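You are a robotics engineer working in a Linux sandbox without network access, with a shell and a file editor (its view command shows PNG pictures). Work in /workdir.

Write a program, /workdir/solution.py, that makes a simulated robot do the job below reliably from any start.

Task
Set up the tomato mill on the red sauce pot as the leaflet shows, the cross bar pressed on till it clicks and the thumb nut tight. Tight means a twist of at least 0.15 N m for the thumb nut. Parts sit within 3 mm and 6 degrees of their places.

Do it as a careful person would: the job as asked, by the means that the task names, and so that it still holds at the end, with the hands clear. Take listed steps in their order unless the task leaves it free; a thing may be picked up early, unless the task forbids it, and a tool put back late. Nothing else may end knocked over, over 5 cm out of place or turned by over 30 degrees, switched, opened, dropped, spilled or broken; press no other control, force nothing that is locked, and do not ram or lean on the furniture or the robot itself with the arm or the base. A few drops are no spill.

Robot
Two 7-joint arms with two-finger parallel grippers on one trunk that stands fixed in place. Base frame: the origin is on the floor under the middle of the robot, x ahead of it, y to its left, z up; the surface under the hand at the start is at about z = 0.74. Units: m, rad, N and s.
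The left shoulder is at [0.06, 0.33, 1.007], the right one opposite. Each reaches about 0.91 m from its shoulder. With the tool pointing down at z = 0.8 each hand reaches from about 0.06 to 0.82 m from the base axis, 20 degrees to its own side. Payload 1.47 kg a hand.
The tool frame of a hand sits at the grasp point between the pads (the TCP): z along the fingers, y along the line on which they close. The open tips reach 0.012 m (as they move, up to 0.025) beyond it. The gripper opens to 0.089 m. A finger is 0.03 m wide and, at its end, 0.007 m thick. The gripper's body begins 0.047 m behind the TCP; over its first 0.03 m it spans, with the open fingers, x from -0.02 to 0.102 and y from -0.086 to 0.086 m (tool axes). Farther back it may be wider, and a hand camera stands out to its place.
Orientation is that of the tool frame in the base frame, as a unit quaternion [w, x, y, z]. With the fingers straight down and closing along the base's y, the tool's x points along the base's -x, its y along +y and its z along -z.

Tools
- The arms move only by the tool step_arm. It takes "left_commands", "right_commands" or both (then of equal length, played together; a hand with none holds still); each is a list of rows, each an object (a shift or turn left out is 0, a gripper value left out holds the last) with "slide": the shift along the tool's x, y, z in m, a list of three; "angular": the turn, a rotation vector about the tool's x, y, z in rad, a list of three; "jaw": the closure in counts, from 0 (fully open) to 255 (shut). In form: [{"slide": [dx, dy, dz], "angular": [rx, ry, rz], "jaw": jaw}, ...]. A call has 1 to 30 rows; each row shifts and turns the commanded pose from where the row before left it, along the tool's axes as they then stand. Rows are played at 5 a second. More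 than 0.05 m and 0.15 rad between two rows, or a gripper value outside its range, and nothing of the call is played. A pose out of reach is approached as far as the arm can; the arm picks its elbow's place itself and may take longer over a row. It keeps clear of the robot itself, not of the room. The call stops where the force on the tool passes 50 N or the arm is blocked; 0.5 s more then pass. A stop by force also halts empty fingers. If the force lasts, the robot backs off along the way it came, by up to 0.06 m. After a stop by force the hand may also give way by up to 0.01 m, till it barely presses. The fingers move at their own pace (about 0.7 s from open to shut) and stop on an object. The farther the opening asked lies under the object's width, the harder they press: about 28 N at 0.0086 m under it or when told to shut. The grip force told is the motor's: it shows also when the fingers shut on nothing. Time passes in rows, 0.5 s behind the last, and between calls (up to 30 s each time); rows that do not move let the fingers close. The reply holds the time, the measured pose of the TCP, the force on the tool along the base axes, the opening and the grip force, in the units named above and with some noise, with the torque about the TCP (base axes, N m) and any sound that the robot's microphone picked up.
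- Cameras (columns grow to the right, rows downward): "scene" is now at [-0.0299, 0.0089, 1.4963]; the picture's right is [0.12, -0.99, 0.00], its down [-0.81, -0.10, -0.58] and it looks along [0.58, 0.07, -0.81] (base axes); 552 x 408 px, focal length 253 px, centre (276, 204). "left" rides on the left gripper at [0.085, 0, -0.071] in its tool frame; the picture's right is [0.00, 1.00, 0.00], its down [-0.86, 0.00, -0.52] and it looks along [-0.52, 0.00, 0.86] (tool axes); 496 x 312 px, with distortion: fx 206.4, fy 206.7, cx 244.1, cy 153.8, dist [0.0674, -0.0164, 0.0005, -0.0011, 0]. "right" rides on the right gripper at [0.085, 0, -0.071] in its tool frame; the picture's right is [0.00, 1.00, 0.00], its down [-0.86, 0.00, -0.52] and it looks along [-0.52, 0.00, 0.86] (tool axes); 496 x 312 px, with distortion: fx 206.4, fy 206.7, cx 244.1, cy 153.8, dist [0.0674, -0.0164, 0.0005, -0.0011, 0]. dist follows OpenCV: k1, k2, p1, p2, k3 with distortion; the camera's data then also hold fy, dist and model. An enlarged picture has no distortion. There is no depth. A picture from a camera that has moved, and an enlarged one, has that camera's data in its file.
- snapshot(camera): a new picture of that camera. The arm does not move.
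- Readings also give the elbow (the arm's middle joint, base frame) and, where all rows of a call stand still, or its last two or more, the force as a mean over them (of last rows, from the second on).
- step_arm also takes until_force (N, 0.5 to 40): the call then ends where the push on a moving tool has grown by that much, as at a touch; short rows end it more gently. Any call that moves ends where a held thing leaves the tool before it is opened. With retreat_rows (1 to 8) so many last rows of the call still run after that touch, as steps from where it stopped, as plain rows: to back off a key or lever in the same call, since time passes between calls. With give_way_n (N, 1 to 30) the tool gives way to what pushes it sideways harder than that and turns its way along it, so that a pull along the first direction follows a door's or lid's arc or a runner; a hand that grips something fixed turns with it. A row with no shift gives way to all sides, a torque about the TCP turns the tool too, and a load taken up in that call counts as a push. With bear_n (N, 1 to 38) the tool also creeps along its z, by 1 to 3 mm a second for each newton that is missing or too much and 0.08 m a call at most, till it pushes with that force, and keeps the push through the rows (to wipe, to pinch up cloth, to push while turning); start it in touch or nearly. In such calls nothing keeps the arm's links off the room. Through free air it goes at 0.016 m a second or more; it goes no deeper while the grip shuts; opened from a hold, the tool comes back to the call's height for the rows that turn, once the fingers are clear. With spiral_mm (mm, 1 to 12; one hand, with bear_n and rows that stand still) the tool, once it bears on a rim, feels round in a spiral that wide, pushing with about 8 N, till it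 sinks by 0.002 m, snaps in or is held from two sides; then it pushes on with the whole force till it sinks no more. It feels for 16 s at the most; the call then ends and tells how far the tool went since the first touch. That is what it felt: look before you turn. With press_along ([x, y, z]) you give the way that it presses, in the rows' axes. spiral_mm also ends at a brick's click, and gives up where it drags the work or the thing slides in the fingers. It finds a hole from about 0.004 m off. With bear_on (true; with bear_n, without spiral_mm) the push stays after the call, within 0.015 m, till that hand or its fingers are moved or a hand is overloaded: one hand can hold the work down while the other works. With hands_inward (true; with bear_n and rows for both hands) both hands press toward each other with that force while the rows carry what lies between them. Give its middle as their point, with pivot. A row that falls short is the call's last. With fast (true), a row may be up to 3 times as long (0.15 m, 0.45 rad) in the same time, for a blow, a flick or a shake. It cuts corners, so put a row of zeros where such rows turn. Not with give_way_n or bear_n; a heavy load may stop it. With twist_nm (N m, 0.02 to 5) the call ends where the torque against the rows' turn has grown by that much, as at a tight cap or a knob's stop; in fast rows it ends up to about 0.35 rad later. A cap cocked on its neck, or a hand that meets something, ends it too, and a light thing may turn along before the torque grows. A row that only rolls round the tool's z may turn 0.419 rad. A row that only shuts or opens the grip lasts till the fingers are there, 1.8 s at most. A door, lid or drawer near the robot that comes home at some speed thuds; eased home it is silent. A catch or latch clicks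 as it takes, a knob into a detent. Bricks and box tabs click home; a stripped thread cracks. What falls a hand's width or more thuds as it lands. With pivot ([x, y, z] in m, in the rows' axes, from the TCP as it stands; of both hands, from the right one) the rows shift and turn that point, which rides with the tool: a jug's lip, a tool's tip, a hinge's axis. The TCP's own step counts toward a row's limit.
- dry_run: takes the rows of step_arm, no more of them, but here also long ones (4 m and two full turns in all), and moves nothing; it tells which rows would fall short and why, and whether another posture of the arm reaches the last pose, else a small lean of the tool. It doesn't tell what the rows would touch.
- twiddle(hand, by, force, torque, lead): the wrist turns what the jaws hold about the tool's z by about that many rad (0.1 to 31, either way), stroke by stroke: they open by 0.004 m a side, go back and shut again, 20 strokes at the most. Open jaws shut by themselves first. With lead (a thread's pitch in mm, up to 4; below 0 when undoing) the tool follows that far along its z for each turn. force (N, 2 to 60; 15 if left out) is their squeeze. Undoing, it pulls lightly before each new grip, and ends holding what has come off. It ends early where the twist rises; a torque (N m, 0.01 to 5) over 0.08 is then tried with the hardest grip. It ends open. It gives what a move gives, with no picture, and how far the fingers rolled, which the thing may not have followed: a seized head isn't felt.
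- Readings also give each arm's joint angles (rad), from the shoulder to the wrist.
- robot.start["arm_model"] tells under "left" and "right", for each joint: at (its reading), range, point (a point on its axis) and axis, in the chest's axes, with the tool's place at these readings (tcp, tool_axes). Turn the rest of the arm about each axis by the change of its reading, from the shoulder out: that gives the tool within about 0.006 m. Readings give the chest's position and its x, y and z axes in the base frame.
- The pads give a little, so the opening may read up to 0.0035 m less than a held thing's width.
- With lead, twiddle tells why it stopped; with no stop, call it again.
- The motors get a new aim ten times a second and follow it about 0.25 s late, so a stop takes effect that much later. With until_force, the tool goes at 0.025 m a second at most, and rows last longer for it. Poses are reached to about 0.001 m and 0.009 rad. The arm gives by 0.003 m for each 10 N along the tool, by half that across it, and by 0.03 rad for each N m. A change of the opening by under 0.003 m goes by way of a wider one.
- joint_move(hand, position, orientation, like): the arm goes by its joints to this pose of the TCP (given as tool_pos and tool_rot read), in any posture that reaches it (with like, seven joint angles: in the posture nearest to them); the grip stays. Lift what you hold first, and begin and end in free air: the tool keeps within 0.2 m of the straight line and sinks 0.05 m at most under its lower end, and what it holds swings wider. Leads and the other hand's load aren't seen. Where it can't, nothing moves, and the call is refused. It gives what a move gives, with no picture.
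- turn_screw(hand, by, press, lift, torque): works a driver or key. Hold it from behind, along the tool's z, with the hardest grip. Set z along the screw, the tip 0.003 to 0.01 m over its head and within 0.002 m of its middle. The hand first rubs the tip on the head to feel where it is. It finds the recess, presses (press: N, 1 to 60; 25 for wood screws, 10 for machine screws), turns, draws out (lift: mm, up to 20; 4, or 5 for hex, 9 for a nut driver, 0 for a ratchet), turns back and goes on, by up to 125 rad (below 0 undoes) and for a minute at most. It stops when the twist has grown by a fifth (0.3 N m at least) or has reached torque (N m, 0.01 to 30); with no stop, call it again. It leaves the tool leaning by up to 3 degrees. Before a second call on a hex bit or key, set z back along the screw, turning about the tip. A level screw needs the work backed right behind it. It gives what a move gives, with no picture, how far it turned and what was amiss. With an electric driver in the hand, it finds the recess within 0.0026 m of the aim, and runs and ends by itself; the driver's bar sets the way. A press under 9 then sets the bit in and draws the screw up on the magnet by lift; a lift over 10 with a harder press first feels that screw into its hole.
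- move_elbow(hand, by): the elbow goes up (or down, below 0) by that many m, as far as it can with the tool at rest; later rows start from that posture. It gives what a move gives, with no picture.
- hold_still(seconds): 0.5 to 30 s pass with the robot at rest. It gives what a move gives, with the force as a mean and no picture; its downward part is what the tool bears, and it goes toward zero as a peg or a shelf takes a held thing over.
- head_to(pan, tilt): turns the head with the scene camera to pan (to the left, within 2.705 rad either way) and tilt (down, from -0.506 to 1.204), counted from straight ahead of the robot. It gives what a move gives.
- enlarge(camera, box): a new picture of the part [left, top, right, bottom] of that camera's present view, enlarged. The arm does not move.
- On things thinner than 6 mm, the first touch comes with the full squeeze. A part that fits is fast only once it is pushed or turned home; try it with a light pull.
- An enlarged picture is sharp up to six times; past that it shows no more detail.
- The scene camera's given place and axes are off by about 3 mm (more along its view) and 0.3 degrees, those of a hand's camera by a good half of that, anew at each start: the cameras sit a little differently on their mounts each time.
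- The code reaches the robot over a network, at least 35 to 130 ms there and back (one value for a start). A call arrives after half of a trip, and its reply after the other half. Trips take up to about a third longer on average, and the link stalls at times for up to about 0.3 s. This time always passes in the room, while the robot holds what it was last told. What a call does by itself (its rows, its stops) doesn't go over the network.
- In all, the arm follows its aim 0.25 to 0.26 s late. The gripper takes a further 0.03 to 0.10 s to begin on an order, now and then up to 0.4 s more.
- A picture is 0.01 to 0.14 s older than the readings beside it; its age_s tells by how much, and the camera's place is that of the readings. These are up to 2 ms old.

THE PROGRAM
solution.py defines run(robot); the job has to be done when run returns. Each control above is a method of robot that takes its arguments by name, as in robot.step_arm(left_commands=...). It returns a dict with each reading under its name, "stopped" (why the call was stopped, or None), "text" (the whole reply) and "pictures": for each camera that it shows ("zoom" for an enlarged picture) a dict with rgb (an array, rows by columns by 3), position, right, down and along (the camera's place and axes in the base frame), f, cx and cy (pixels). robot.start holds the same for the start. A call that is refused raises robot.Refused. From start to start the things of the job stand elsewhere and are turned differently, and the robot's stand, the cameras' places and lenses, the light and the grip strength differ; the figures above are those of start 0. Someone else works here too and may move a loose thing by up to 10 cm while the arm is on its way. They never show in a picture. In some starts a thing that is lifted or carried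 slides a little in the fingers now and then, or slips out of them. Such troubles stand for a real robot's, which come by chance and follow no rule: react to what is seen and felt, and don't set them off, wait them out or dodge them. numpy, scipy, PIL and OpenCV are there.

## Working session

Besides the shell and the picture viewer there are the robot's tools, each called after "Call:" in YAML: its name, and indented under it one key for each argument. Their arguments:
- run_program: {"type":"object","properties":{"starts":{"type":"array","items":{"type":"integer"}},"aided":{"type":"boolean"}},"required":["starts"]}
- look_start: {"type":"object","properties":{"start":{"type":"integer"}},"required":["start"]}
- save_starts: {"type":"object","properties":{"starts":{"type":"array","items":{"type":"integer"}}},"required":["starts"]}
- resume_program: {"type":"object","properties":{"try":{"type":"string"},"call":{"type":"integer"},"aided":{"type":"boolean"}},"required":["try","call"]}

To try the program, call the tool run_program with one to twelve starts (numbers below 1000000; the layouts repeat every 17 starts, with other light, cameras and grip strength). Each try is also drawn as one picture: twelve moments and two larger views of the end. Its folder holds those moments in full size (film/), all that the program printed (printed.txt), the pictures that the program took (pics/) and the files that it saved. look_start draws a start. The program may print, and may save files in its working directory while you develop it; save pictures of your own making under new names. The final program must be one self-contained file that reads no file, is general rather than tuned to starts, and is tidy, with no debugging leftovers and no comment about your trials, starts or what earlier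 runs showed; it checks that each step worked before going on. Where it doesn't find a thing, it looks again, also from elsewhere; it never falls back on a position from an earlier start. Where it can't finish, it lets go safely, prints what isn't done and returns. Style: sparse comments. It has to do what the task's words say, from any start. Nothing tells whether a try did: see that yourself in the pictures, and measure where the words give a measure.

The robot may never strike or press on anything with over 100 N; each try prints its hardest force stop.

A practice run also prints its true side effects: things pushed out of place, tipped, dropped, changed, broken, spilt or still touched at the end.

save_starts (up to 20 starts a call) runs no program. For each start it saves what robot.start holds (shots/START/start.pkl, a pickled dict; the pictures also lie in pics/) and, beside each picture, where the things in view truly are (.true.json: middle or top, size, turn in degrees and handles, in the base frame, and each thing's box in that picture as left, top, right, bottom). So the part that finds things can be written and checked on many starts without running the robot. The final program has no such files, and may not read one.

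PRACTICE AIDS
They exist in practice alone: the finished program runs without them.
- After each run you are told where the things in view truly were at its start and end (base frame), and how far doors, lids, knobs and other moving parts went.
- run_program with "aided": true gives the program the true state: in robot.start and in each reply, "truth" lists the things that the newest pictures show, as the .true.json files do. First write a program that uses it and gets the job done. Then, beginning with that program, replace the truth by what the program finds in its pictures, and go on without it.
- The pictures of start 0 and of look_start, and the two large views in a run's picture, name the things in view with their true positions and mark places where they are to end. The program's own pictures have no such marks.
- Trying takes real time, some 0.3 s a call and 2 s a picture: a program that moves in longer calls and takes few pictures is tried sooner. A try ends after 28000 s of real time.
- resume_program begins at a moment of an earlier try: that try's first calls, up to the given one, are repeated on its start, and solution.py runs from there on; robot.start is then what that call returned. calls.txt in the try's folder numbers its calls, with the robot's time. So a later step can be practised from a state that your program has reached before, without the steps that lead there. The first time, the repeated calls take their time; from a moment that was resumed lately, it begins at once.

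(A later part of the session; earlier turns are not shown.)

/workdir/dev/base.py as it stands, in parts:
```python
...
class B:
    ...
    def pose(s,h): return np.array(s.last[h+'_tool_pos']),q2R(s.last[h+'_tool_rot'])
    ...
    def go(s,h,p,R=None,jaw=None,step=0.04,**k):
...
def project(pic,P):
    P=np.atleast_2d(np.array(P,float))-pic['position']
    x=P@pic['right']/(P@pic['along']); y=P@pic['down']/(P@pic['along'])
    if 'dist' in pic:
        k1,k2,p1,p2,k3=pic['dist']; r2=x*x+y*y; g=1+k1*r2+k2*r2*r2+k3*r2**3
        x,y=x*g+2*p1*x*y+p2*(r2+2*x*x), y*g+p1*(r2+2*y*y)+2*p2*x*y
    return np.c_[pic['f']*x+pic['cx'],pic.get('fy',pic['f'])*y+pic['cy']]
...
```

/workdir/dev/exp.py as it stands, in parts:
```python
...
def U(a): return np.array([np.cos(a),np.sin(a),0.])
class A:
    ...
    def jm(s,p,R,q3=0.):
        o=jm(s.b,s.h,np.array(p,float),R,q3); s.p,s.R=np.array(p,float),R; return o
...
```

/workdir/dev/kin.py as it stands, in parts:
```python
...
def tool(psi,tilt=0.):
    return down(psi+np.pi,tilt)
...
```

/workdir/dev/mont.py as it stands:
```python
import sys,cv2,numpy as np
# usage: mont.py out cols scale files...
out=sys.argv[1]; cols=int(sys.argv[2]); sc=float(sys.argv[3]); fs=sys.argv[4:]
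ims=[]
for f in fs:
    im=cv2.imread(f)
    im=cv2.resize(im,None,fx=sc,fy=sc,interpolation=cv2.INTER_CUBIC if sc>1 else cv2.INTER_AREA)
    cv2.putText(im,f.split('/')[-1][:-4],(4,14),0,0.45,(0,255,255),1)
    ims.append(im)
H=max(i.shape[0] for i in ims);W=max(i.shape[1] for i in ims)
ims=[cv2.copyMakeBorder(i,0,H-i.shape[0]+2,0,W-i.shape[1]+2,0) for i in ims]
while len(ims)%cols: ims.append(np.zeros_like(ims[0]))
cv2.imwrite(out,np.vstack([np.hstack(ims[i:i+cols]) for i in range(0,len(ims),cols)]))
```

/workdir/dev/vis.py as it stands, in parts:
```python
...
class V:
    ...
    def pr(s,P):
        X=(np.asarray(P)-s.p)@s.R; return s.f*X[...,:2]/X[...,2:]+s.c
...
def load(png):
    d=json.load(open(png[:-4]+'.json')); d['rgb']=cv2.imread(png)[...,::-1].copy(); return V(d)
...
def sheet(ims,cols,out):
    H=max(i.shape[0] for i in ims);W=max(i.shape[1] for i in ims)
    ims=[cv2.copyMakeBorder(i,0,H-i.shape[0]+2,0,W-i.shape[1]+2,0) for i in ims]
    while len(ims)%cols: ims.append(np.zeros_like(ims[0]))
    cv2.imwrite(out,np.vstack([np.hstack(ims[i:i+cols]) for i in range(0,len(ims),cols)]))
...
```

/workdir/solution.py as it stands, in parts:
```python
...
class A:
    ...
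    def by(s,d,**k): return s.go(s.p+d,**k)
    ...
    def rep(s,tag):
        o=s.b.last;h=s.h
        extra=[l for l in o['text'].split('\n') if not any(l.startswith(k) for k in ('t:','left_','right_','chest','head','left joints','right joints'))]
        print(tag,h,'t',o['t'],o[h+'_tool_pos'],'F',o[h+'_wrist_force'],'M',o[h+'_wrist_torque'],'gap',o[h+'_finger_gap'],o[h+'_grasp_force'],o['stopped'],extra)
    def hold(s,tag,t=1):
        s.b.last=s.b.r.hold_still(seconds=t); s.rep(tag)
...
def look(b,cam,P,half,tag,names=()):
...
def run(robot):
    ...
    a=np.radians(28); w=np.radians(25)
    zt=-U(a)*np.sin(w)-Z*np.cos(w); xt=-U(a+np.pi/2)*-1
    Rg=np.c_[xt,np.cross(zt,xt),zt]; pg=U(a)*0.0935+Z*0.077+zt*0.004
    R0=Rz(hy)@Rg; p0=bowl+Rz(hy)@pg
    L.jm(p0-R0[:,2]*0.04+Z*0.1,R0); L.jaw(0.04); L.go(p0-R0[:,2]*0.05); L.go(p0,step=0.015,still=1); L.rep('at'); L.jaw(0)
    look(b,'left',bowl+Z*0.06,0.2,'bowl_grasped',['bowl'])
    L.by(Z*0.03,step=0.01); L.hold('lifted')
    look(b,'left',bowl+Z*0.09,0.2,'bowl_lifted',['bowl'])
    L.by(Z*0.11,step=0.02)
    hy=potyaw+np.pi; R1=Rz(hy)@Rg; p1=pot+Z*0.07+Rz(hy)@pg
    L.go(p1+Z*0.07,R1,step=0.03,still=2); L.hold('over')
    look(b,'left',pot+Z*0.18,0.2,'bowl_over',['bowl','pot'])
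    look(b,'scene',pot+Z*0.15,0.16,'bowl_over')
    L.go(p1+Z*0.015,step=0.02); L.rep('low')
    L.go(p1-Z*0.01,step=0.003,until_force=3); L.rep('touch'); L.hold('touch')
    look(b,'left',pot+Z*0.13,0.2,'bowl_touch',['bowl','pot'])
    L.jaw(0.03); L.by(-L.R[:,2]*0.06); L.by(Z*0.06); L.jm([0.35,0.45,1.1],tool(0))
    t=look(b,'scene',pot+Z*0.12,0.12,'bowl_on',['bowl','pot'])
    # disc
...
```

```bash
cd /workdir; R=$(ls -d runs/* | tail -1); echo $R; tail -1 $R/calls.txt; head -c 2500 $R/printed.txt | cut -c1-220;  python3 dev/mont.py /tmp/a.png 3 1 $R/pics/*zoom.png
```

```text
runs/006_start0
12 14.9 s hold_still
left jm err mm [-0.3 -0.4 -0.1] mrad [-0.1  4.4 -1.4] [ 0.02  0.   -0.03 -0.   -0.03  0.    0.02] None t 1.9
jaw left t 3.3 [0.3888, 0.3566, 0.9493] F [0.2, -0.8, 0.2] M [0.01, 0.02, 0.03] gap 0.0401 0.0 None []
at left t 6.0 [0.4052, 0.3576, 0.814] F [-0.6, 0.1, -0.9] M [0.02, -0.02, -0.01] gap 0.0401 0.1 None []
jaw left t 7.3 [0.4054, 0.3573, 0.8151] F [1.5, 0.1, -0.2] M [-0.01, -0.48, 0.06] gap 0.0047 26.8 None []
    bowl_grasped mill bowl [0.451, 0.38, 0.789] yaw 61.0 tilt 0 [0.739, 0.839]
lifted left t 10.3 [0.406, 0.3567, 0.844] F [0.4, 0.4, -4.1] M [-0.04, 0.27, -0.02] gap 0.0044 26.6 None []
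    bowl_lifted mill bowl [0.451, 0.38, 0.817] yaw 61.0 tilt 2 [0.76, 0.873]
over left t 14.9 [0.4137, 0.3267, 0.9528] F [0.6, 0.7, -0.1] M [-0.01, 0.0, 0.04] gap 0.0 22.4 None []
Traceback (most recent call last):
  File "solution.py", line 167, in run
    look(b,'left',pot+Z*0.18,0.2,'bowl_over',['bowl','pot'])
    ~~~~^^^^^^^^^^^^^^^^^^^^^^^^^^^^^^^^^^^^^^^^^^^^^^^^^^^^
  File "solution.py", line 146, in look
    else: o=zoom2(b,cam,P,half)
            ~~~~~^^^^^^^^^^^^^^
  File "solution.py", line 67, in zoom2
    return b.r.enlarge(camera=h,box=box)
           ~~~~~~~~~~~^^^^^^^^^^^^^^^^^^
Refused: 3421 is not a number from 0 to 496
```

View /tmp/a.png

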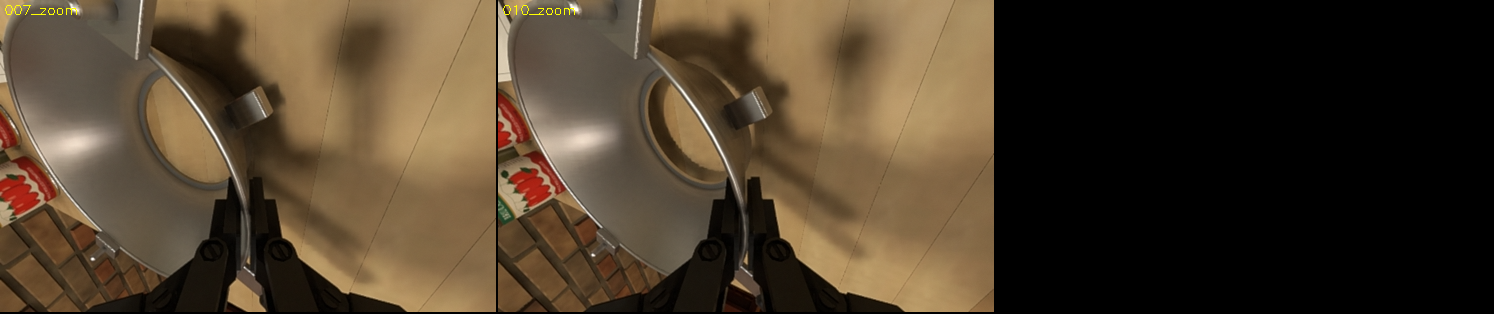

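```bash
cd /workdir; R=$(ls -d runs/* | tail -1); cat $R/calls.txt; ls $R/film
```

```text
1 1.9 s joint_move
2 3.3 s step_arm
3 4.4 s step_arm
4 6.0 s step_arm
5 7.3 s step_arm
6 7.4 s enlarge
7 8.7 s step_arm
8 10.3 s hold_still
9 10.3 s enlarge
10 12.3 s step_arm
11 13.3 s step_arm
12 14.9 s hold_still
00_0s.png
01_0s.png
02_6s.png
03_6s.png
04_6s.png
05_6s.png
06_12s.png
07_12s.png
08_12s.png
09_12s.png
10_15s.png
11_15s.png
```

View /workdir/runs/006_start0/film.png

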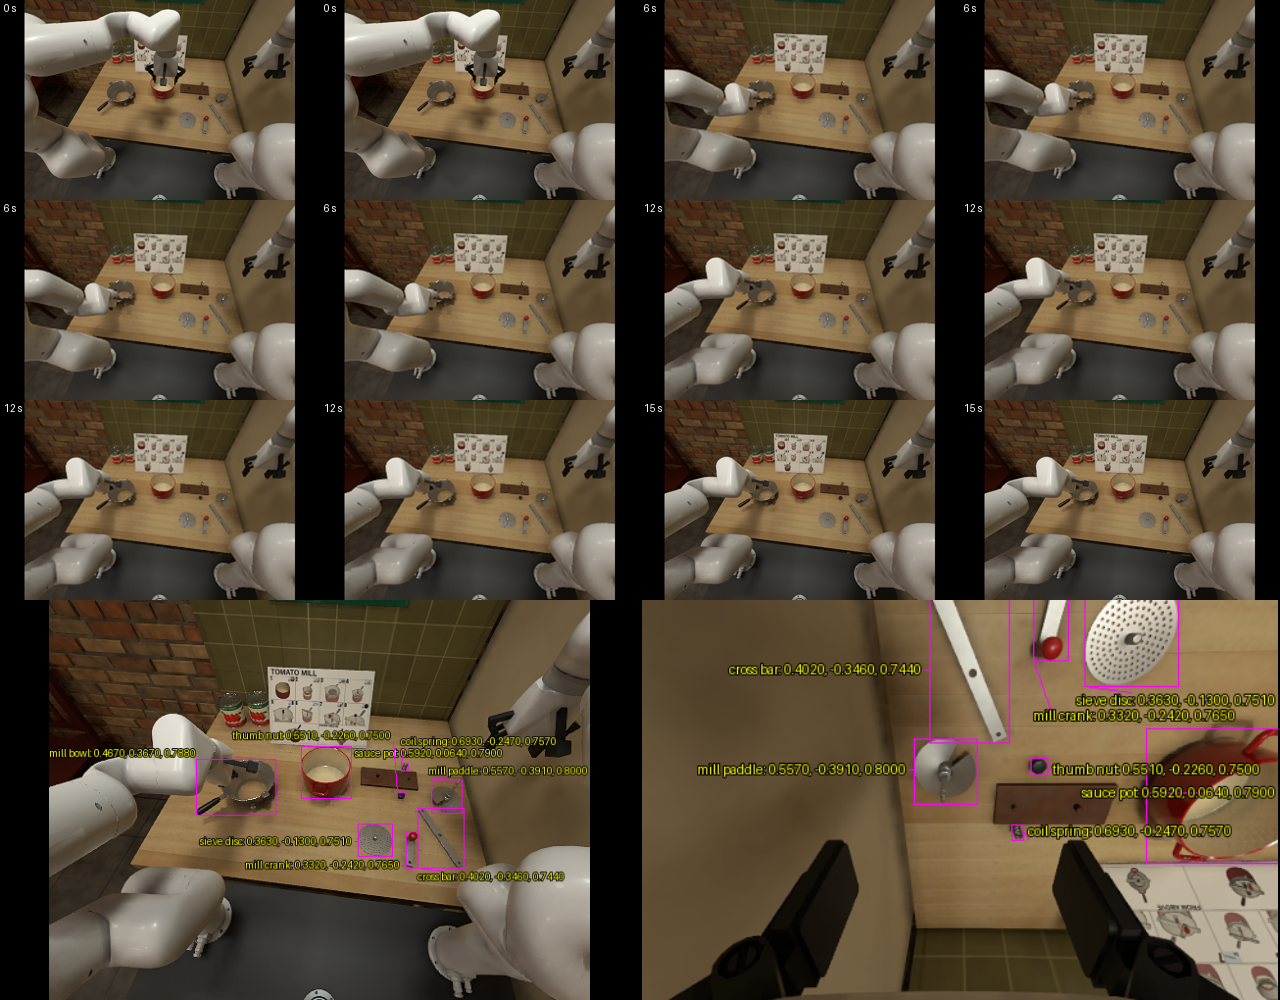

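```bash
cd /workdir; python3 - <<'EOF'
s=open('solution.py').read()
s=s.replace("""    L.by(Z*0.11,step=0.02)
""","""    for i in range(4):
        L.by(Z*0.0275,step=0.02); L.rep('up'); look(b,'left',L.p,0.2,'bowl_lifted',['bowl'])
    L.hold('wait',3); look(b,'left',L.p,0.2,'bowl_lifted',['bowl'])
""")
s=s.replace("""still=2); L.hold('over')""","""still=2); L.rep('carry'); L.hold('over')
    if b.last['left_finger_gap']<0.002: return""")
open('solution.py','w').write(s)
EOF
```

```text
(no output)
```

Call:
run_program:
  starts: [0,17]
  aided: true

```text
start 0: the program ran to its end; ended at 25 s after 21 calls; force stops 0; side effects: none; picture: runs/007_start0/film.png
truly, at the start (base frame, m): sauce pot middle [0.592, 0.064, 0.79], turned -6.0 degrees; mill bowl middle [0.451, 0.381, 0.788], turned 61.0 degrees; sieve disc middle [0.363, -0.13, 0.751], turned 104.0 degrees; mill paddle middle [0.557, -0.391, 0.8], turned 154.0 degrees; coil spring middle [0.693, -0.247, 0.757], turned 87.0 degrees; mill crank middle [0.332, -0.242, 0.765], turned -6.0 degrees; cross bar middle [0.402, -0.346, 0.744], turned 26.0 degrees; thumb nut middle [0.551, -0.226, 0.75], turned 13.0 degrees
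truly, at the end (base frame, m): sauce pot middle [0.592, 0.064, 0.79], turned -6.0 degrees; mill bowl middle [0.465, 0.358, 0.788], turned 106.0 degrees; sieve disc middle [0.363, -0.13, 0.751], turned 104.0 degrees; mill paddle middle [0.557, -0.391, 0.8], turned 154.0 degrees; coil spring middle [0.693, -0.247, 0.757], turned 87.0 degrees; mill crank middle [0.332, -0.242, 0.765], turned -6.0 degrees; cross bar middle [0.402, -0.346, 0.744], turned 26.0 degrees; thumb nut middle [0.551, -0.226, 0.75], turned 13.0 degrees; drying board middle [0.635, -0.185, 0.754], turned -90.0 degrees; tomato mill leaflet middle [0.881, 0.122, 0.873], turned -87.0 degrees
left jm err mm [-0.   0.4 -0.5] mrad [ 1.2  3.  -1.1] [ 0.02  0.   -0.03  0.   -0.03 -0.    0.02] None t 2.0
jaw left t 3.4 [0.3893, 0.3567, 0.9493] F [0.2, -0.8, 0.2] M [0.01, 0.02, 0.03] gap 0.0401 0.0 None []
at left t 6.2 [0.4058, 0.3573, 0.8145] F [-0.6, 0.3, -0.6] M [-0.01, 0.02, -0.03] gap 0.0401 0.1 None []
jaw left t 8.4 [0.405, 0.3567, 0.8143] F [-2.0, 0.9, 3.7] M [-0.32, -0.65, 0.01] gap 0.005 26.4 None []
    bowl_grasped mill bowl [0.451, 0.38, 0.789] yaw 61.0 tilt 0 [0.74, 0.837]
lifted left t 12.1 [0.4071, 0.3565, 0.8447] F [0.8, -1.1, -3.7] M [-0.05, 0.24, 0.0] gap 0.0046 26.8 None []
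    bowl_lifted mill bowl [0.452, 0.38, 0.817] yaw 60.0 tilt 3 [0.76, 0.874]
up left t 13.2 [0.4072, 0.3565, 0.8729] F [-1.0, 0.2, -1.7] M [0.04, -0.08, -0.03] gap 0.0127 2.7 None []
    bowl_lifted mill bowl [0.459, 0.374, 0.803] yaw 55.0 tilt 12 [0.725, 0.881]
up left t 14.3 [0.4063, 0.3559, 0.8893] F [0.1, -0.3, -0.7] M [0.04, 0.02, -0.01] gap 0.0 22.4 stopped in row 2 (left hand): the held thing left the tool; the commanded pose is now the measured one ['stopped in row 2 (left hand): the held thing left the tool; the commanded pose is now the measured one']
    bowl_lifted mill bowl [0.465, 0.358, 0.788] yaw 106.0 tilt 0 [0.74, 0.837]
up left t 15.3 [0.4058, 0.3558, 0.916] F [0.3, -0.4, -0.7] M [0.0, 0.0, 0.02] gap 0.0 23.1 None []
    bowl_lifted mill bowl [0.465, 0.358, 0.788] yaw 106.0 tilt 0 [0.74, 0.837]
up left t 16.4 [0.4061, 0.3549, 0.9425] F [-0.7, -0.2, -0.1] M [0.03, 0.02, 0.0] gap 0.0 22.3 None []
    bowl_lifted mill bowl [0.465, 0.358, 0.788] yaw 106.0 tilt 0 [0.74, 0.837]
wait left t 19.9 [0.4064, 0.3548, 0.9424] F [-0.6, -0.8, 0.0] M [0.0, 0.01, 0.02] gap 0.0 22.2 None []
    bowl_lifted mill bowl [0.465, 0.358, 0.788] yaw 106.0 tilt 0 [0.74, 0.837]
carry left t 23.5 [0.5082, 0.0297, 0.952] F [-1.2, 1.0, 0.3] M [0.02, -0.04, 0.0] gap 0.0 22.7 None []
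over left t 25.0 [0.5082, 0.0297, 0.952] F [0.3, 0.1, -0.1] M [0.05, 0.0, 0.02] gap 0.0 23.1 None []

start 17: the program ran to its end; ended at 59 s after 49 calls; force stops 0; side effects: none; picture: runs/007_start17/film.png
truly, at the start (base frame, m): sauce pot middle [0.592, 0.063, 0.79], turned -6.0 degrees; mill bowl middle [0.451, 0.38, 0.788], turned 61.0 degrees; sieve disc middle [0.363, -0.13, 0.751], turned 104.0 degrees; mill paddle middle [0.557, -0.391, 0.8], turned 154.0 degrees; coil spring middle [0.693, -0.247, 0.757], turned 87.0 degrees; mill crank middle [0.332, -0.242, 0.765], turned -6.0 degrees; cross bar middle [0.402, -0.346, 0.744], turned 26.0 degrees; thumb nut middle [0.55, -0.226, 0.75], turned 13.0 degrees; drying board middle [0.635, -0.185, 0.754], turned -90.0 degrees
truly, at the end (base frame, m): sauce pot middle [0.592, 0.063, 0.79], turned -6.0 degrees; mill bowl middle [0.539, 0.07, 0.852], turned 82.0 degrees; sieve disc middle [0.593, 0.064, 0.824], turned 106.0 degrees; mill paddle middle [0.557, -0.391, 0.8], turned 154.0 degrees; coil spring middle [0.693, -0.247, 0.757], turned 87.0 degrees; mill crank middle [0.332, -0.242, 0.765], turned -6.0 degrees; cross bar middle [0.402, -0.346, 0.744], turned 26.0 degrees; thumb nut middle [0.55, -0.226, 0.75], turned 13.0 degrees; tomato mill leaflet middle [0.881, 0.122, 0.873], turned -87.0 degrees; drying board middle [0.635, -0.185, 0.754], turned -90.0 degrees
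sked; the commanded pose now lies on the row's line, as far along as the tool got"]
touch left t 29.3 [0.5065, 0.0289, 0.878] F [0.3, -0.6, -2.1] M [-0.01, -0.11, -0.07] gap 0.004 20.4 None []
    bowl_touch sauce pot [0.592, 0.063, 0.79] yaw -6.0 tilt 0 [0.74, 0.84]
    bowl_touch mill bowl [0.538, 0.068, 0.854] yaw 82.0 tilt 1 [0.802, 0.906]
jaw left t 30.5 [0.5073, 0.0286, 0.8774] F [0.8, 0.7, 0.0] M [0.03, 0.01, 0.02] gap 0.0299 0.0 None []
left jm err mm [-0.4  0.   0.3] mrad [ 2. -0.  2.] [-0. -0.  0. -0.  0.  0.  0.] None t 34.5
    bowl_on sauce pot [0.592, 0.063, 0.79] yaw -6.0 tilt 0 [0.74, 0.84]
    bowl_on mill bowl [0.538, 0.069, 0.852] yaw 82.0 tilt 0 [0.804, 0.901]
right jm err mm [-0.5  0.1  0.4] mrad [ 4.3  1.  -1.2] [-0.01 -0.    0.01  0.    0.01  0.   -0.01] None t 38.6
jaw right t 40.1 [0.3584, -0.1328, 0.8721] F [-0.5, 0.0, -0.6] M [-0.03, -0.01, 0.04] gap 0.0352 0.1 None []
at right t 42.5 [0.3587, -0.1322, 0.7711] F [0.2, 0.8, 0.0] M [0.0, 0.0, 0.01] gap 0.0352 0.1 None []
jaw right t 43.7 [0.3589, -0.1325, 0.7711] F [0.2, 0.1, 0.8] M [0.02, -0.07, 0.01] gap 0.0141 21.8 None []
lifted right t 46.6 [0.3585, -0.132, 0.8003] F [0.0, 0.2, -1.3] M [-0.01, -0.03, -0.02] gap 0.0141 21.9 None []
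    disc_lifted sieve disc [0.363, -0.129, 0.78] yaw 104.0 tilt 0 [0.769, 0.791]
    disc_over sieve disc [0.592, 0.063, 0.935] yaw 104.0 tilt 1 [0.923, 0.946]
low right t 53.9 [0.5886, 0.062, 0.8609] F [-0.6, -0.8, -0.9] M [-0.04, -0.01, 0.0] gap 0.0141 21.6 None ['hardest press of base, trunk or arm so far: 56 N', 'stops so far: 1']
touch right t 56.6 [0.5888, 0.0616, 0.8445] F [0.8, 0.3, -0.1] M [0.05, -0.01, 0.0] gap 0.0141 21.8 stopped in row 11 (right hand): the force on the tool changed by as much as was asked; the commanded pose now lies on the row's line, as far along as the tool got ['hardest press of base, trunk or arm so far: 56 N', 'stops so far: 1', "stopped in row 11 (right hand): the force on the tool changed by as much as was asked; the commanded pose now lies on the row's line, as far along as the tool got"]
[0.58791008 0.06086511 0.84557237]
jaw right t 58.1 [0.588, 0.0613, 0.8448] F [-0.5, -0.4, 0.9] M [-0.02, 0.0, 0.03] gap 0.0306 0.1 None ['hardest press of base, trunk or arm so far: 56 N', 'stops so far: 1']
    disc_in sauce pot [0.592, 0.063, 0.79] yaw -6.0 tilt 0 [0.74, 0.84]
    disc_in mill bowl [0.539, 0.07, 0.852] yaw 82.0 tilt 0 [0.804, 0.901]
    disc_in sieve disc [0.593, 0.064, 0.824] yaw 106.0 tilt 6 [0.805, 0.843]
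```

```bash
cd /workdir; ls runs
```

```text
002_start0
003_start0
004_start0
005_start0
006_start0
007_start0
007_start17
```

```bash
cd /workdir; R=runs/007_start17; head -26 $R/printed.txt | cut -c1-420; cat $R/calls.txt | tr '\n' ';'; Z=($(ls $R/pics/*zoom.png)); python3 dev/mont.py /tmp/a.png 3 1 ${Z[@]:7}
```

```text
left jm err mm [-0.3  0.3 -0.2] mrad [-1.9 -5.6 -0.3] [ 0.02 -0.   -0.02  0.   -0.02 -0.01  0.01] None t 1.8
jaw left t 3.2 [0.3888, 0.357, 0.9497] F [0.9, 0.7, 0.2] M [-0.04, 0.02, 0.01] gap 0.0401 0.1 None []
at left t 5.9 [0.4068, 0.3556, 0.8118] F [1.1, 0.8, 0.2] M [0.02, -0.04, -0.01] gap 0.0405 0.1 None []
jaw left t 7.5 [0.4069, 0.3555, 0.8127] F [0.4, 1.0, 0.9] M [-0.11, -0.4, 0.22] gap 0.0043 20.4 None []
    bowl_grasped mill bowl [0.451, 0.38, 0.789] yaw 61.0 tilt 0 [0.74, 0.839]
lifted left t 10.7 [0.406, 0.3561, 0.844] F [0.7, -0.3, -4.6] M [-0.08, 0.23, -0.01] gap 0.0043 19.9 None []
    bowl_lifted mill bowl [0.451, 0.38, 0.819] yaw 59.0 tilt 3 [0.761, 0.877]
up left t 11.7 [0.4057, 0.3556, 0.8713] F [0.3, -0.1, -4.3] M [-0.05, 0.29, -0.01] gap 0.0043 20.3 None []
    bowl_lifted mill bowl [0.45, 0.379, 0.846] yaw 59.0 tilt 3 [0.789, 0.904]
up left t 12.8 [0.4056, 0.3558, 0.8985] F [0.2, -0.2, -3.8] M [-0.05, 0.22, 0.0] gap 0.0043 20.6 None []
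    bowl_lifted mill bowl [0.45, 0.38, 0.874] yaw 59.0 tilt 3 [0.816, 0.931]
up left t 13.8 [0.405, 0.3562, 0.926] F [0.4, 0.3, -3.9] M [-0.07, 0.29, 0.01] gap 0.0043 20.6 None []
    bowl_lifted mill bowl [0.45, 0.38, 0.901] yaw 59.0 tilt 3 [0.843, 0.959]
up left t 14.9 [0.4041, 0.357, 0.9529] F [-0.2, -1.0, -3.9] M [-0.08, 0.28, -0.01] gap 0.0043 20.2 None []
    bowl_lifted mill bowl [0.449, 0.381, 0.928] yaw 59.0 tilt 3 [0.87, 0.986]
wait left t 18.5 [0.4041, 0.3567, 0.9527] F [0.6, 0.0, -3.4] M [-0.06, 0.24, -0.02] gap 0.0043 20.4 None []
    bowl_lifted mill bowl [0.449, 0.381, 0.928] yaw 59.0 tilt 3 [0.87, 0.985]
carry left t 22.2 [0.5059, 0.0269, 0.9507] F [-0.4, -1.2, -4.3] M [-0.15, 0.21, 0.01] gap 0.0043 21.2 None []
over left t 23.7 [0.5058, 0.0271, 0.9508] F [0.4, -0.7, -3.7] M [-0.17, 0.21, -0.03] gap 0.0043 20.5 None []
    bowl_over sauce pot [0.592, 0.063, 0.79] yaw -6.0 tilt 0 [0.74, 0.84]
    bowl_over mill bowl [0.538, 0.066, 0.925] yaw 81.0 tilt 3 [0.866, 0.984]
low left t 25.1 [0.5076, 0.0282, 0.8976] F [-0.6, -1.4, -4.1] M [-0.12, 0.18, 0.0] gap 0.0043 20.5 None []
touch left t 27.7 [0.5073, 0.0289, 0.8774] F [0.8, 0.9, -2.8] M [-0.06, -0.07, -0.05] gap 0.004 20.4 stopped in row 9 (left hand): the force on the tool changed by as much as was asked; the commanded pose now lies on the row's line, as far along as the tool got ["stopped in row 9 (left hand): the force on the tool changed by as much as was asked; the commanded pose now lies on the row's line, as far along as the tool
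touch left t 29.3 [0.5065, 0.0289, 0.878] F [0.3, -0.6, -2.1] M [-0.01, -0.11, -0.07] gap 0.004 20.4 None []
    bowl_touch sauce pot [0.592, 0.063, 0.79] yaw -6.0 tilt 0 [0.74, 0.84]
    bowl_touch mill bowl [0.538, 0.068, 0.854] yaw 82.0 tilt 1 [0.802, 0.906]
1 1.8 s joint_move;2 3.2 s step_arm;3 4.4 s step_arm;4 5.9 s step_arm;5 7.5 s step_arm;6 7.5 s enlarge;7 9.1 s step_arm;8 10.7 s hold_still;9 10.7 s enlarge;10 11.7 s step_arm;11 11.8 s enlarge;12 12.8 s step_arm;13 12.8 s enlarge;14 13.8 s step_arm;15 13.9 s enlarge;16 14.9 s step_arm;17 14.9 s enlarge;18 18.5 s hold_still;19 18.8 s enlarge;20 22.2 s step_arm;21 23.7 s hold_still;22 23.8 s enlarge;23 23.9 s enlarge;24 25.1 s step_arm;25 27.7 s step_arm;26 29.3 s hold_still;27 29.3 s enlarge;28 30.5 s step_arm;29 31.5 s step_arm;30 32.5 s step_arm;31 34.5 s joint_move;32 34.6 s enlarge;33 38.6 s joint_move;34 40.1 s step_arm;35 41.1 s step_arm;36 42.5 s step_arm;37 43.7 s step_arm;38 45.0 s step_arm;39 46.6 s hold_still;40 46.7 s enlarge;41 49.3 s step_arm;42 52.2 s step_arm;43 52.3 s enlarge;44 53.9 s step_arm;45 56.6 s step_arm;46 56.9 s enlarge;47 58.1 s step_arm;48 59.4 s step_arm;49 59.4 s enlarge;
```

View /tmp/a.png

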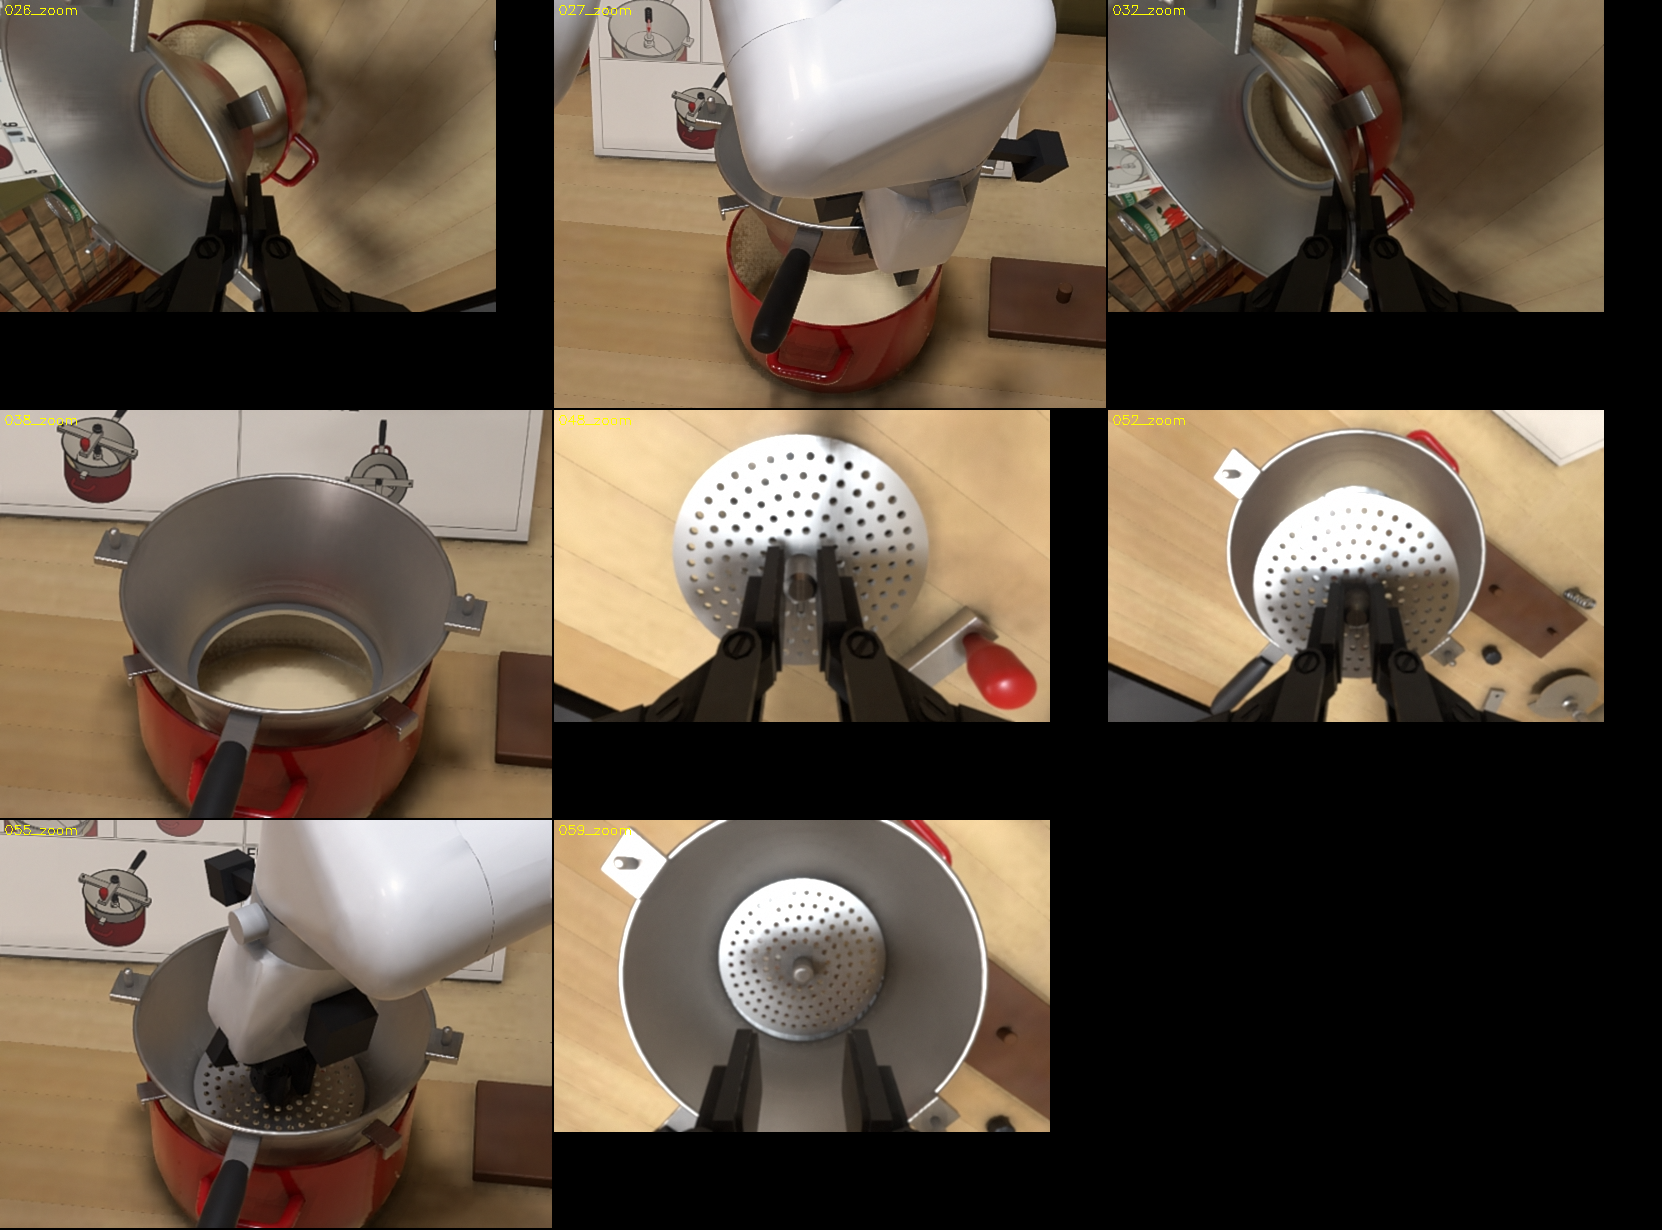

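```bash
cd /workdir; R=runs/007_start17; ls $R/film; python3 - <<'EOF'
import pickle
L=pickle.load(open('runs/007_start17/log.pkl','rb'))
for tag,cam,o,pic,tr in L[-4:]:
    print(tag,o['right_joint angles'],o['right_elbow'],o['right_tool_pos'],o['stopped'],[ (k,o[k]) for k in o if 'hardest' in k or 'stop' in k])
print(L[-3][2]['text'])
EOF
python3 dev/mont.py /tmp/a.png 3 1 $R/film/0[6-9]* $R/film/1*
```

```text
00_0s.png
01_6s.png
02_12s.png
03_19s.png
04_24s.png
05_29s.png
06_35s.png
07_40s.png
08_47s.png
09_52s.png
10_58s.png
11_59s.png
disc_lifted [0.567, -0.117, 0.023, 2.824, 0.033, 0.223, -0.042] [0.0769, -0.32, 1.3037] [0.3585, -0.132, 0.8003] None [('stopped', None)]
disc_over [0.527, 0.503, 0.145, 1.459, -0.094, 0.984, 0.084] [0.2172, -0.228, 1.2382] [0.588, 0.0603, 0.955] None [('stopped', None), ('hardest press of base, trunk or arm so far', '56 N'), ('stops so far', 1)]
disc_touch [0.532, 0.627, 0.131, 1.592, -0.122, 0.726, 0.106] [0.2399, -0.2188, 1.2143] [0.5888, 0.0616, 0.8445] stopped in row 11 (right hand): the force on the tool changed by as much as was asked; the commanded pose now lies on the row's line, as far along as the tool got [('stopped', "stopped in row 11 (right hand): the force on the tool changed by as much as was asked; the commanded pose now lies on the row's line, as far along as the tool got"), ('hardest press of base, trunk or arm so far', '56 N'), ('stops so far', 1), ('stopped in row 11 (right hand)', "the force on the tool changed by as much as was asked; the commanded pose now lies on the row's line, as far along as the tool got")]
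disc_in [0.524, 0.499, 0.152, 1.438, -0.096, 1.009, 0.086] [0.2191, -0.2312, 1.2355] [0.5879, 0.0614, 0.9645] None [('stopped', None), ('hardest press of base, trunk or arm so far', '56 N'), ('stops so far', 1)]
t: 52.2
left_tool_pos: [0.35, 0.45, 1.1001]
left_tool_rot: [-0.002, 1.0, 0.0, -0.002]
left_wrist_force: [0.0, 0.5, 0.4]
left_wrist_torque: [0.01, -0.01, 0.0]
left_finger_gap: 0.0299
left_grasp_force: 0.0
left_joint angles: [-0.391, -0.546, 0.002, 2.161, -0.003, 1.529, -0.389]
left_elbow: [-0.0363, 0.2909, 1.2852]
right_tool_pos: [0.588, 0.0603, 0.955]
right_tool_rot: [-0.03, 0.949, 0.298, 0.097]
right_wrist_force: [-0.2, 0.4, -1.6]
right_wrist_torque: [0.01, 0.01, 0.0]
right_finger_gap: 0.0141
right_grasp_force: 22.0
right_joint angles: [0.527, 0.503, 0.145, 1.459, -0.094, 0.984, 0.084]
right_elbow: [0.2172, -0.228, 1.2382]
right joints allow a turn about the tool's z of: [3.142, -3.491]
chest position: [-0.0, -0.0001, 1.007]
chest axes: [[1.0, 0.0, 0.0], [0.0, 1.0, 0.0], [0.0, 0.0, 1.0]]
head pan, tilt: [0.124, 0.955]
hardest press of base, trunk or arm so far: 56 N
stops so far: 1
```

View /tmp/a.png

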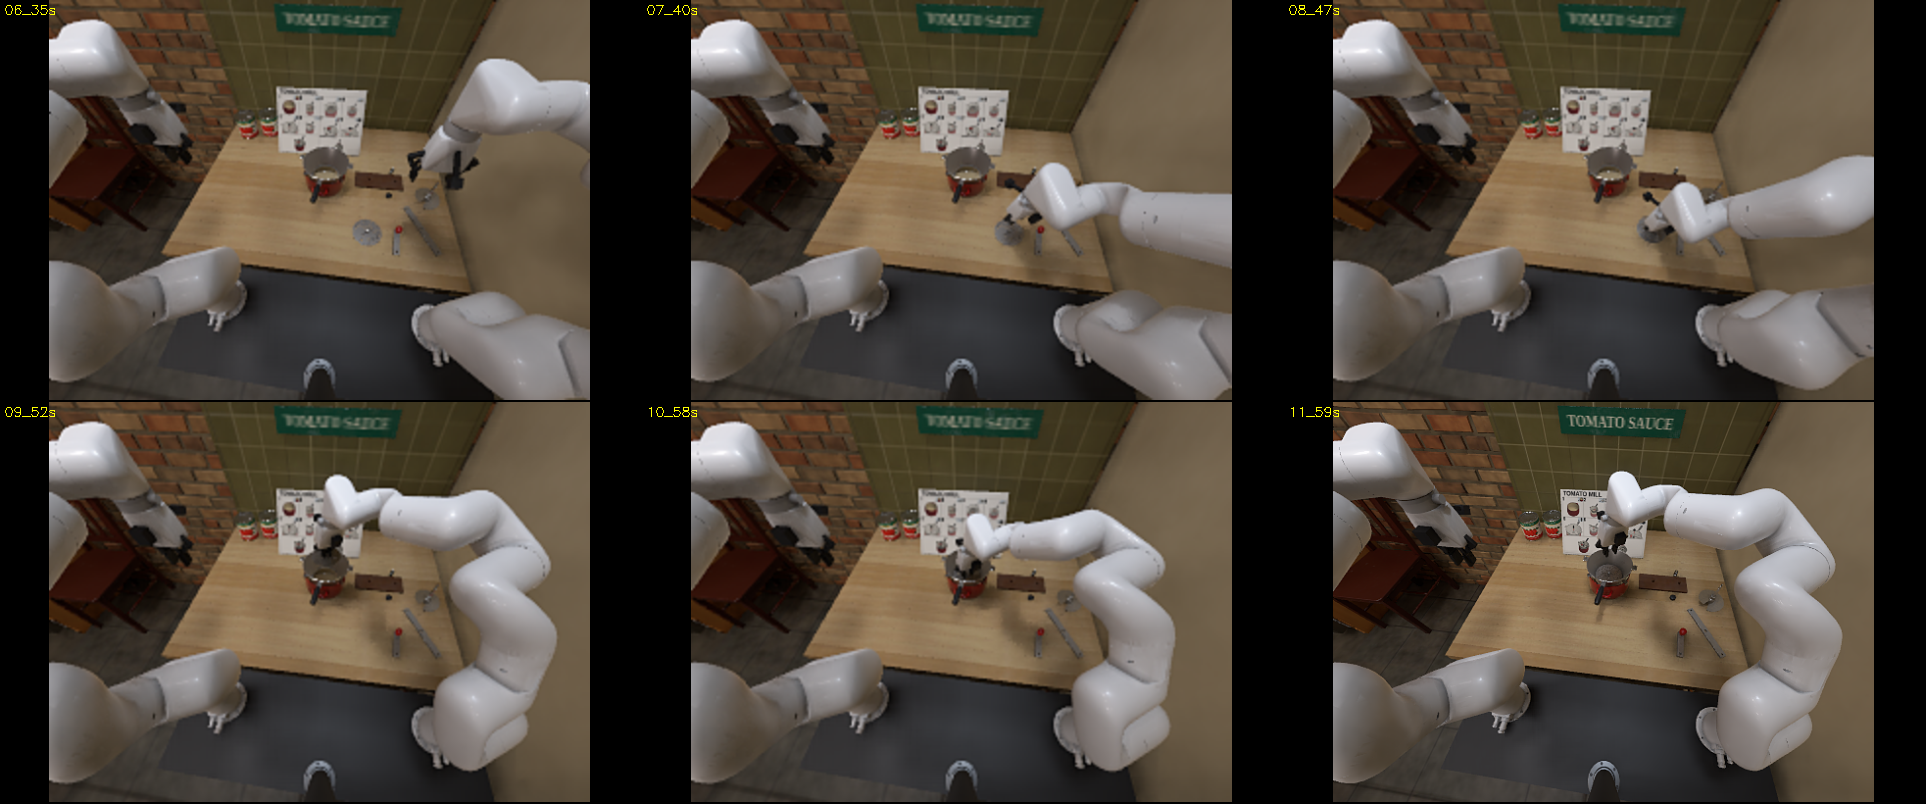

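```bash
cd /workdir/dev; cat > m4.py <<'EOF'
from vis import *
ims=[]
for i in (0,3,9,10,12,6):
    v=load(f'../shots/{i}/pics/000_scene.png')
    res=0.003; xs=np.arange(1.2,0.1,-res); ys=np.arange(0.85,-0.85,-res)
    P=np.stack(np.broadcast_arrays(xs[:,None],ys[None,:],0.74),-1); U=v.pr(P).astype(np.float32)
    im=cv2.remap(v.rgb[...,::-1].copy(),U[...,0],U[...,1],cv2.INTER_CUBIC)
    for x in np.arange(0.2,1.2,0.1): cv2.putText(im,'-%.1f'%x,(0,int((1.2-x)/res)+4),0,0.35,(0,255,255),1)
    for y in np.arange(-0.8,0.81,0.1): cv2.putText(im,'|%.1f'%y,(int((0.85-y)/res)-1,10),0,0.33,(0,255,255),1)
    ims.append(im)
sheet(ims,3,'/tmp/a.png')
EOF
python3 m4.py
```

```text
(no output)
```

View /tmp/a.png

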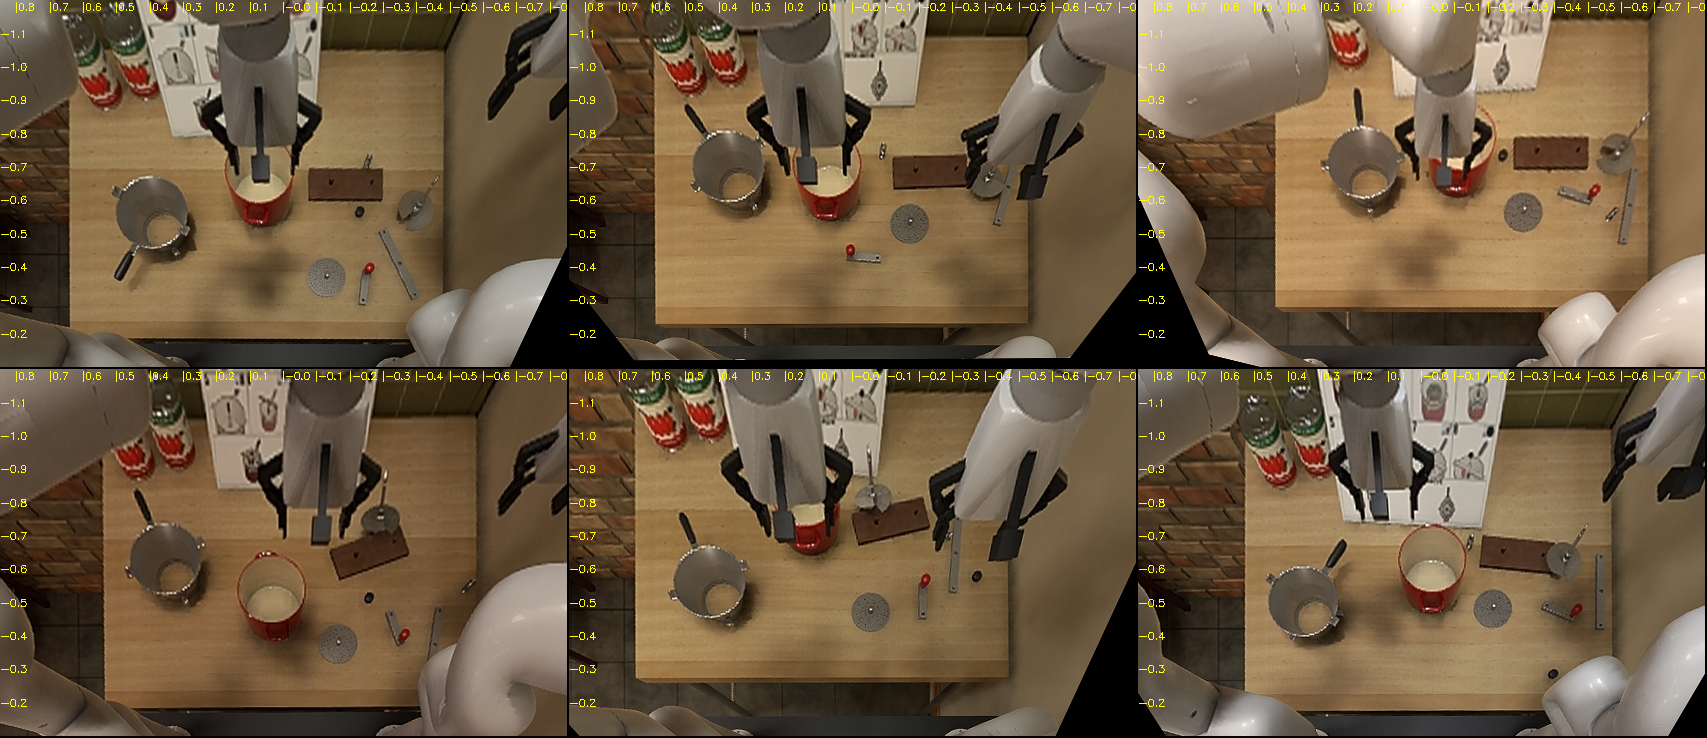

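```bash
cd /workdir; cat dev/base.py dev/kin.py dev/exp.py > solution.py; cat >> solution.py <<'EOF'
def run(robot):
    b=B(robot); L=A(b,'left'); Rr=A(b,'right')
    L.jm([0.30,0.42,1.28],tool(0.2))
    p,R=b.pose('right')
    if p[1]<-0.3: Rr.go([p[0],-0.29,p[2]+0.05])
    Rr.jm([0.30,-0.31,1.30],tool(0.1))
    o=robot.head_to(pan=0.0,tilt=0.93); print(o['pictures'].keys(), [l for l in o['text'].split('\n') if 'press' in l or 'stop' in l])
    o=robot.snapshot(camera='scene'); pic=o['pictures']['scene']; out=dict(full=pic,truth={t['name']:t for t in o['truth']},tiles=[])
    U_=project(pic,[[x,y,z] for x in (0.25,0.9) for y in (-0.68,0.55) for z in (0.74,0.86)])
    lo=np.maximum(U_.min(0),0); hi=np.minimum(U_.max(0),[552,408])
    w=pic['f']*0.6; h=w*408/552
    nx,ny=int(np.ceil((hi[0]-lo[0])/w)),int(np.ceil((hi[1]-lo[1])/h)); print(nx,ny)
    for y in np.linspace(lo[1],hi[1]-h,ny):
        for x in np.linspace(lo[0],hi[0]-w,nx):
            o=robot.enlarge(camera='scene',box=[int(x),int(y),int(x+w),int(y+h)]); out['tiles'].append(o['pictures']['zoom'])
            out['truth'].update({t['name']:t for t in o['truth']})
    pickle.dump(out,open('survey.pkl','wb'))
EOF
```

```text
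(no output)
```

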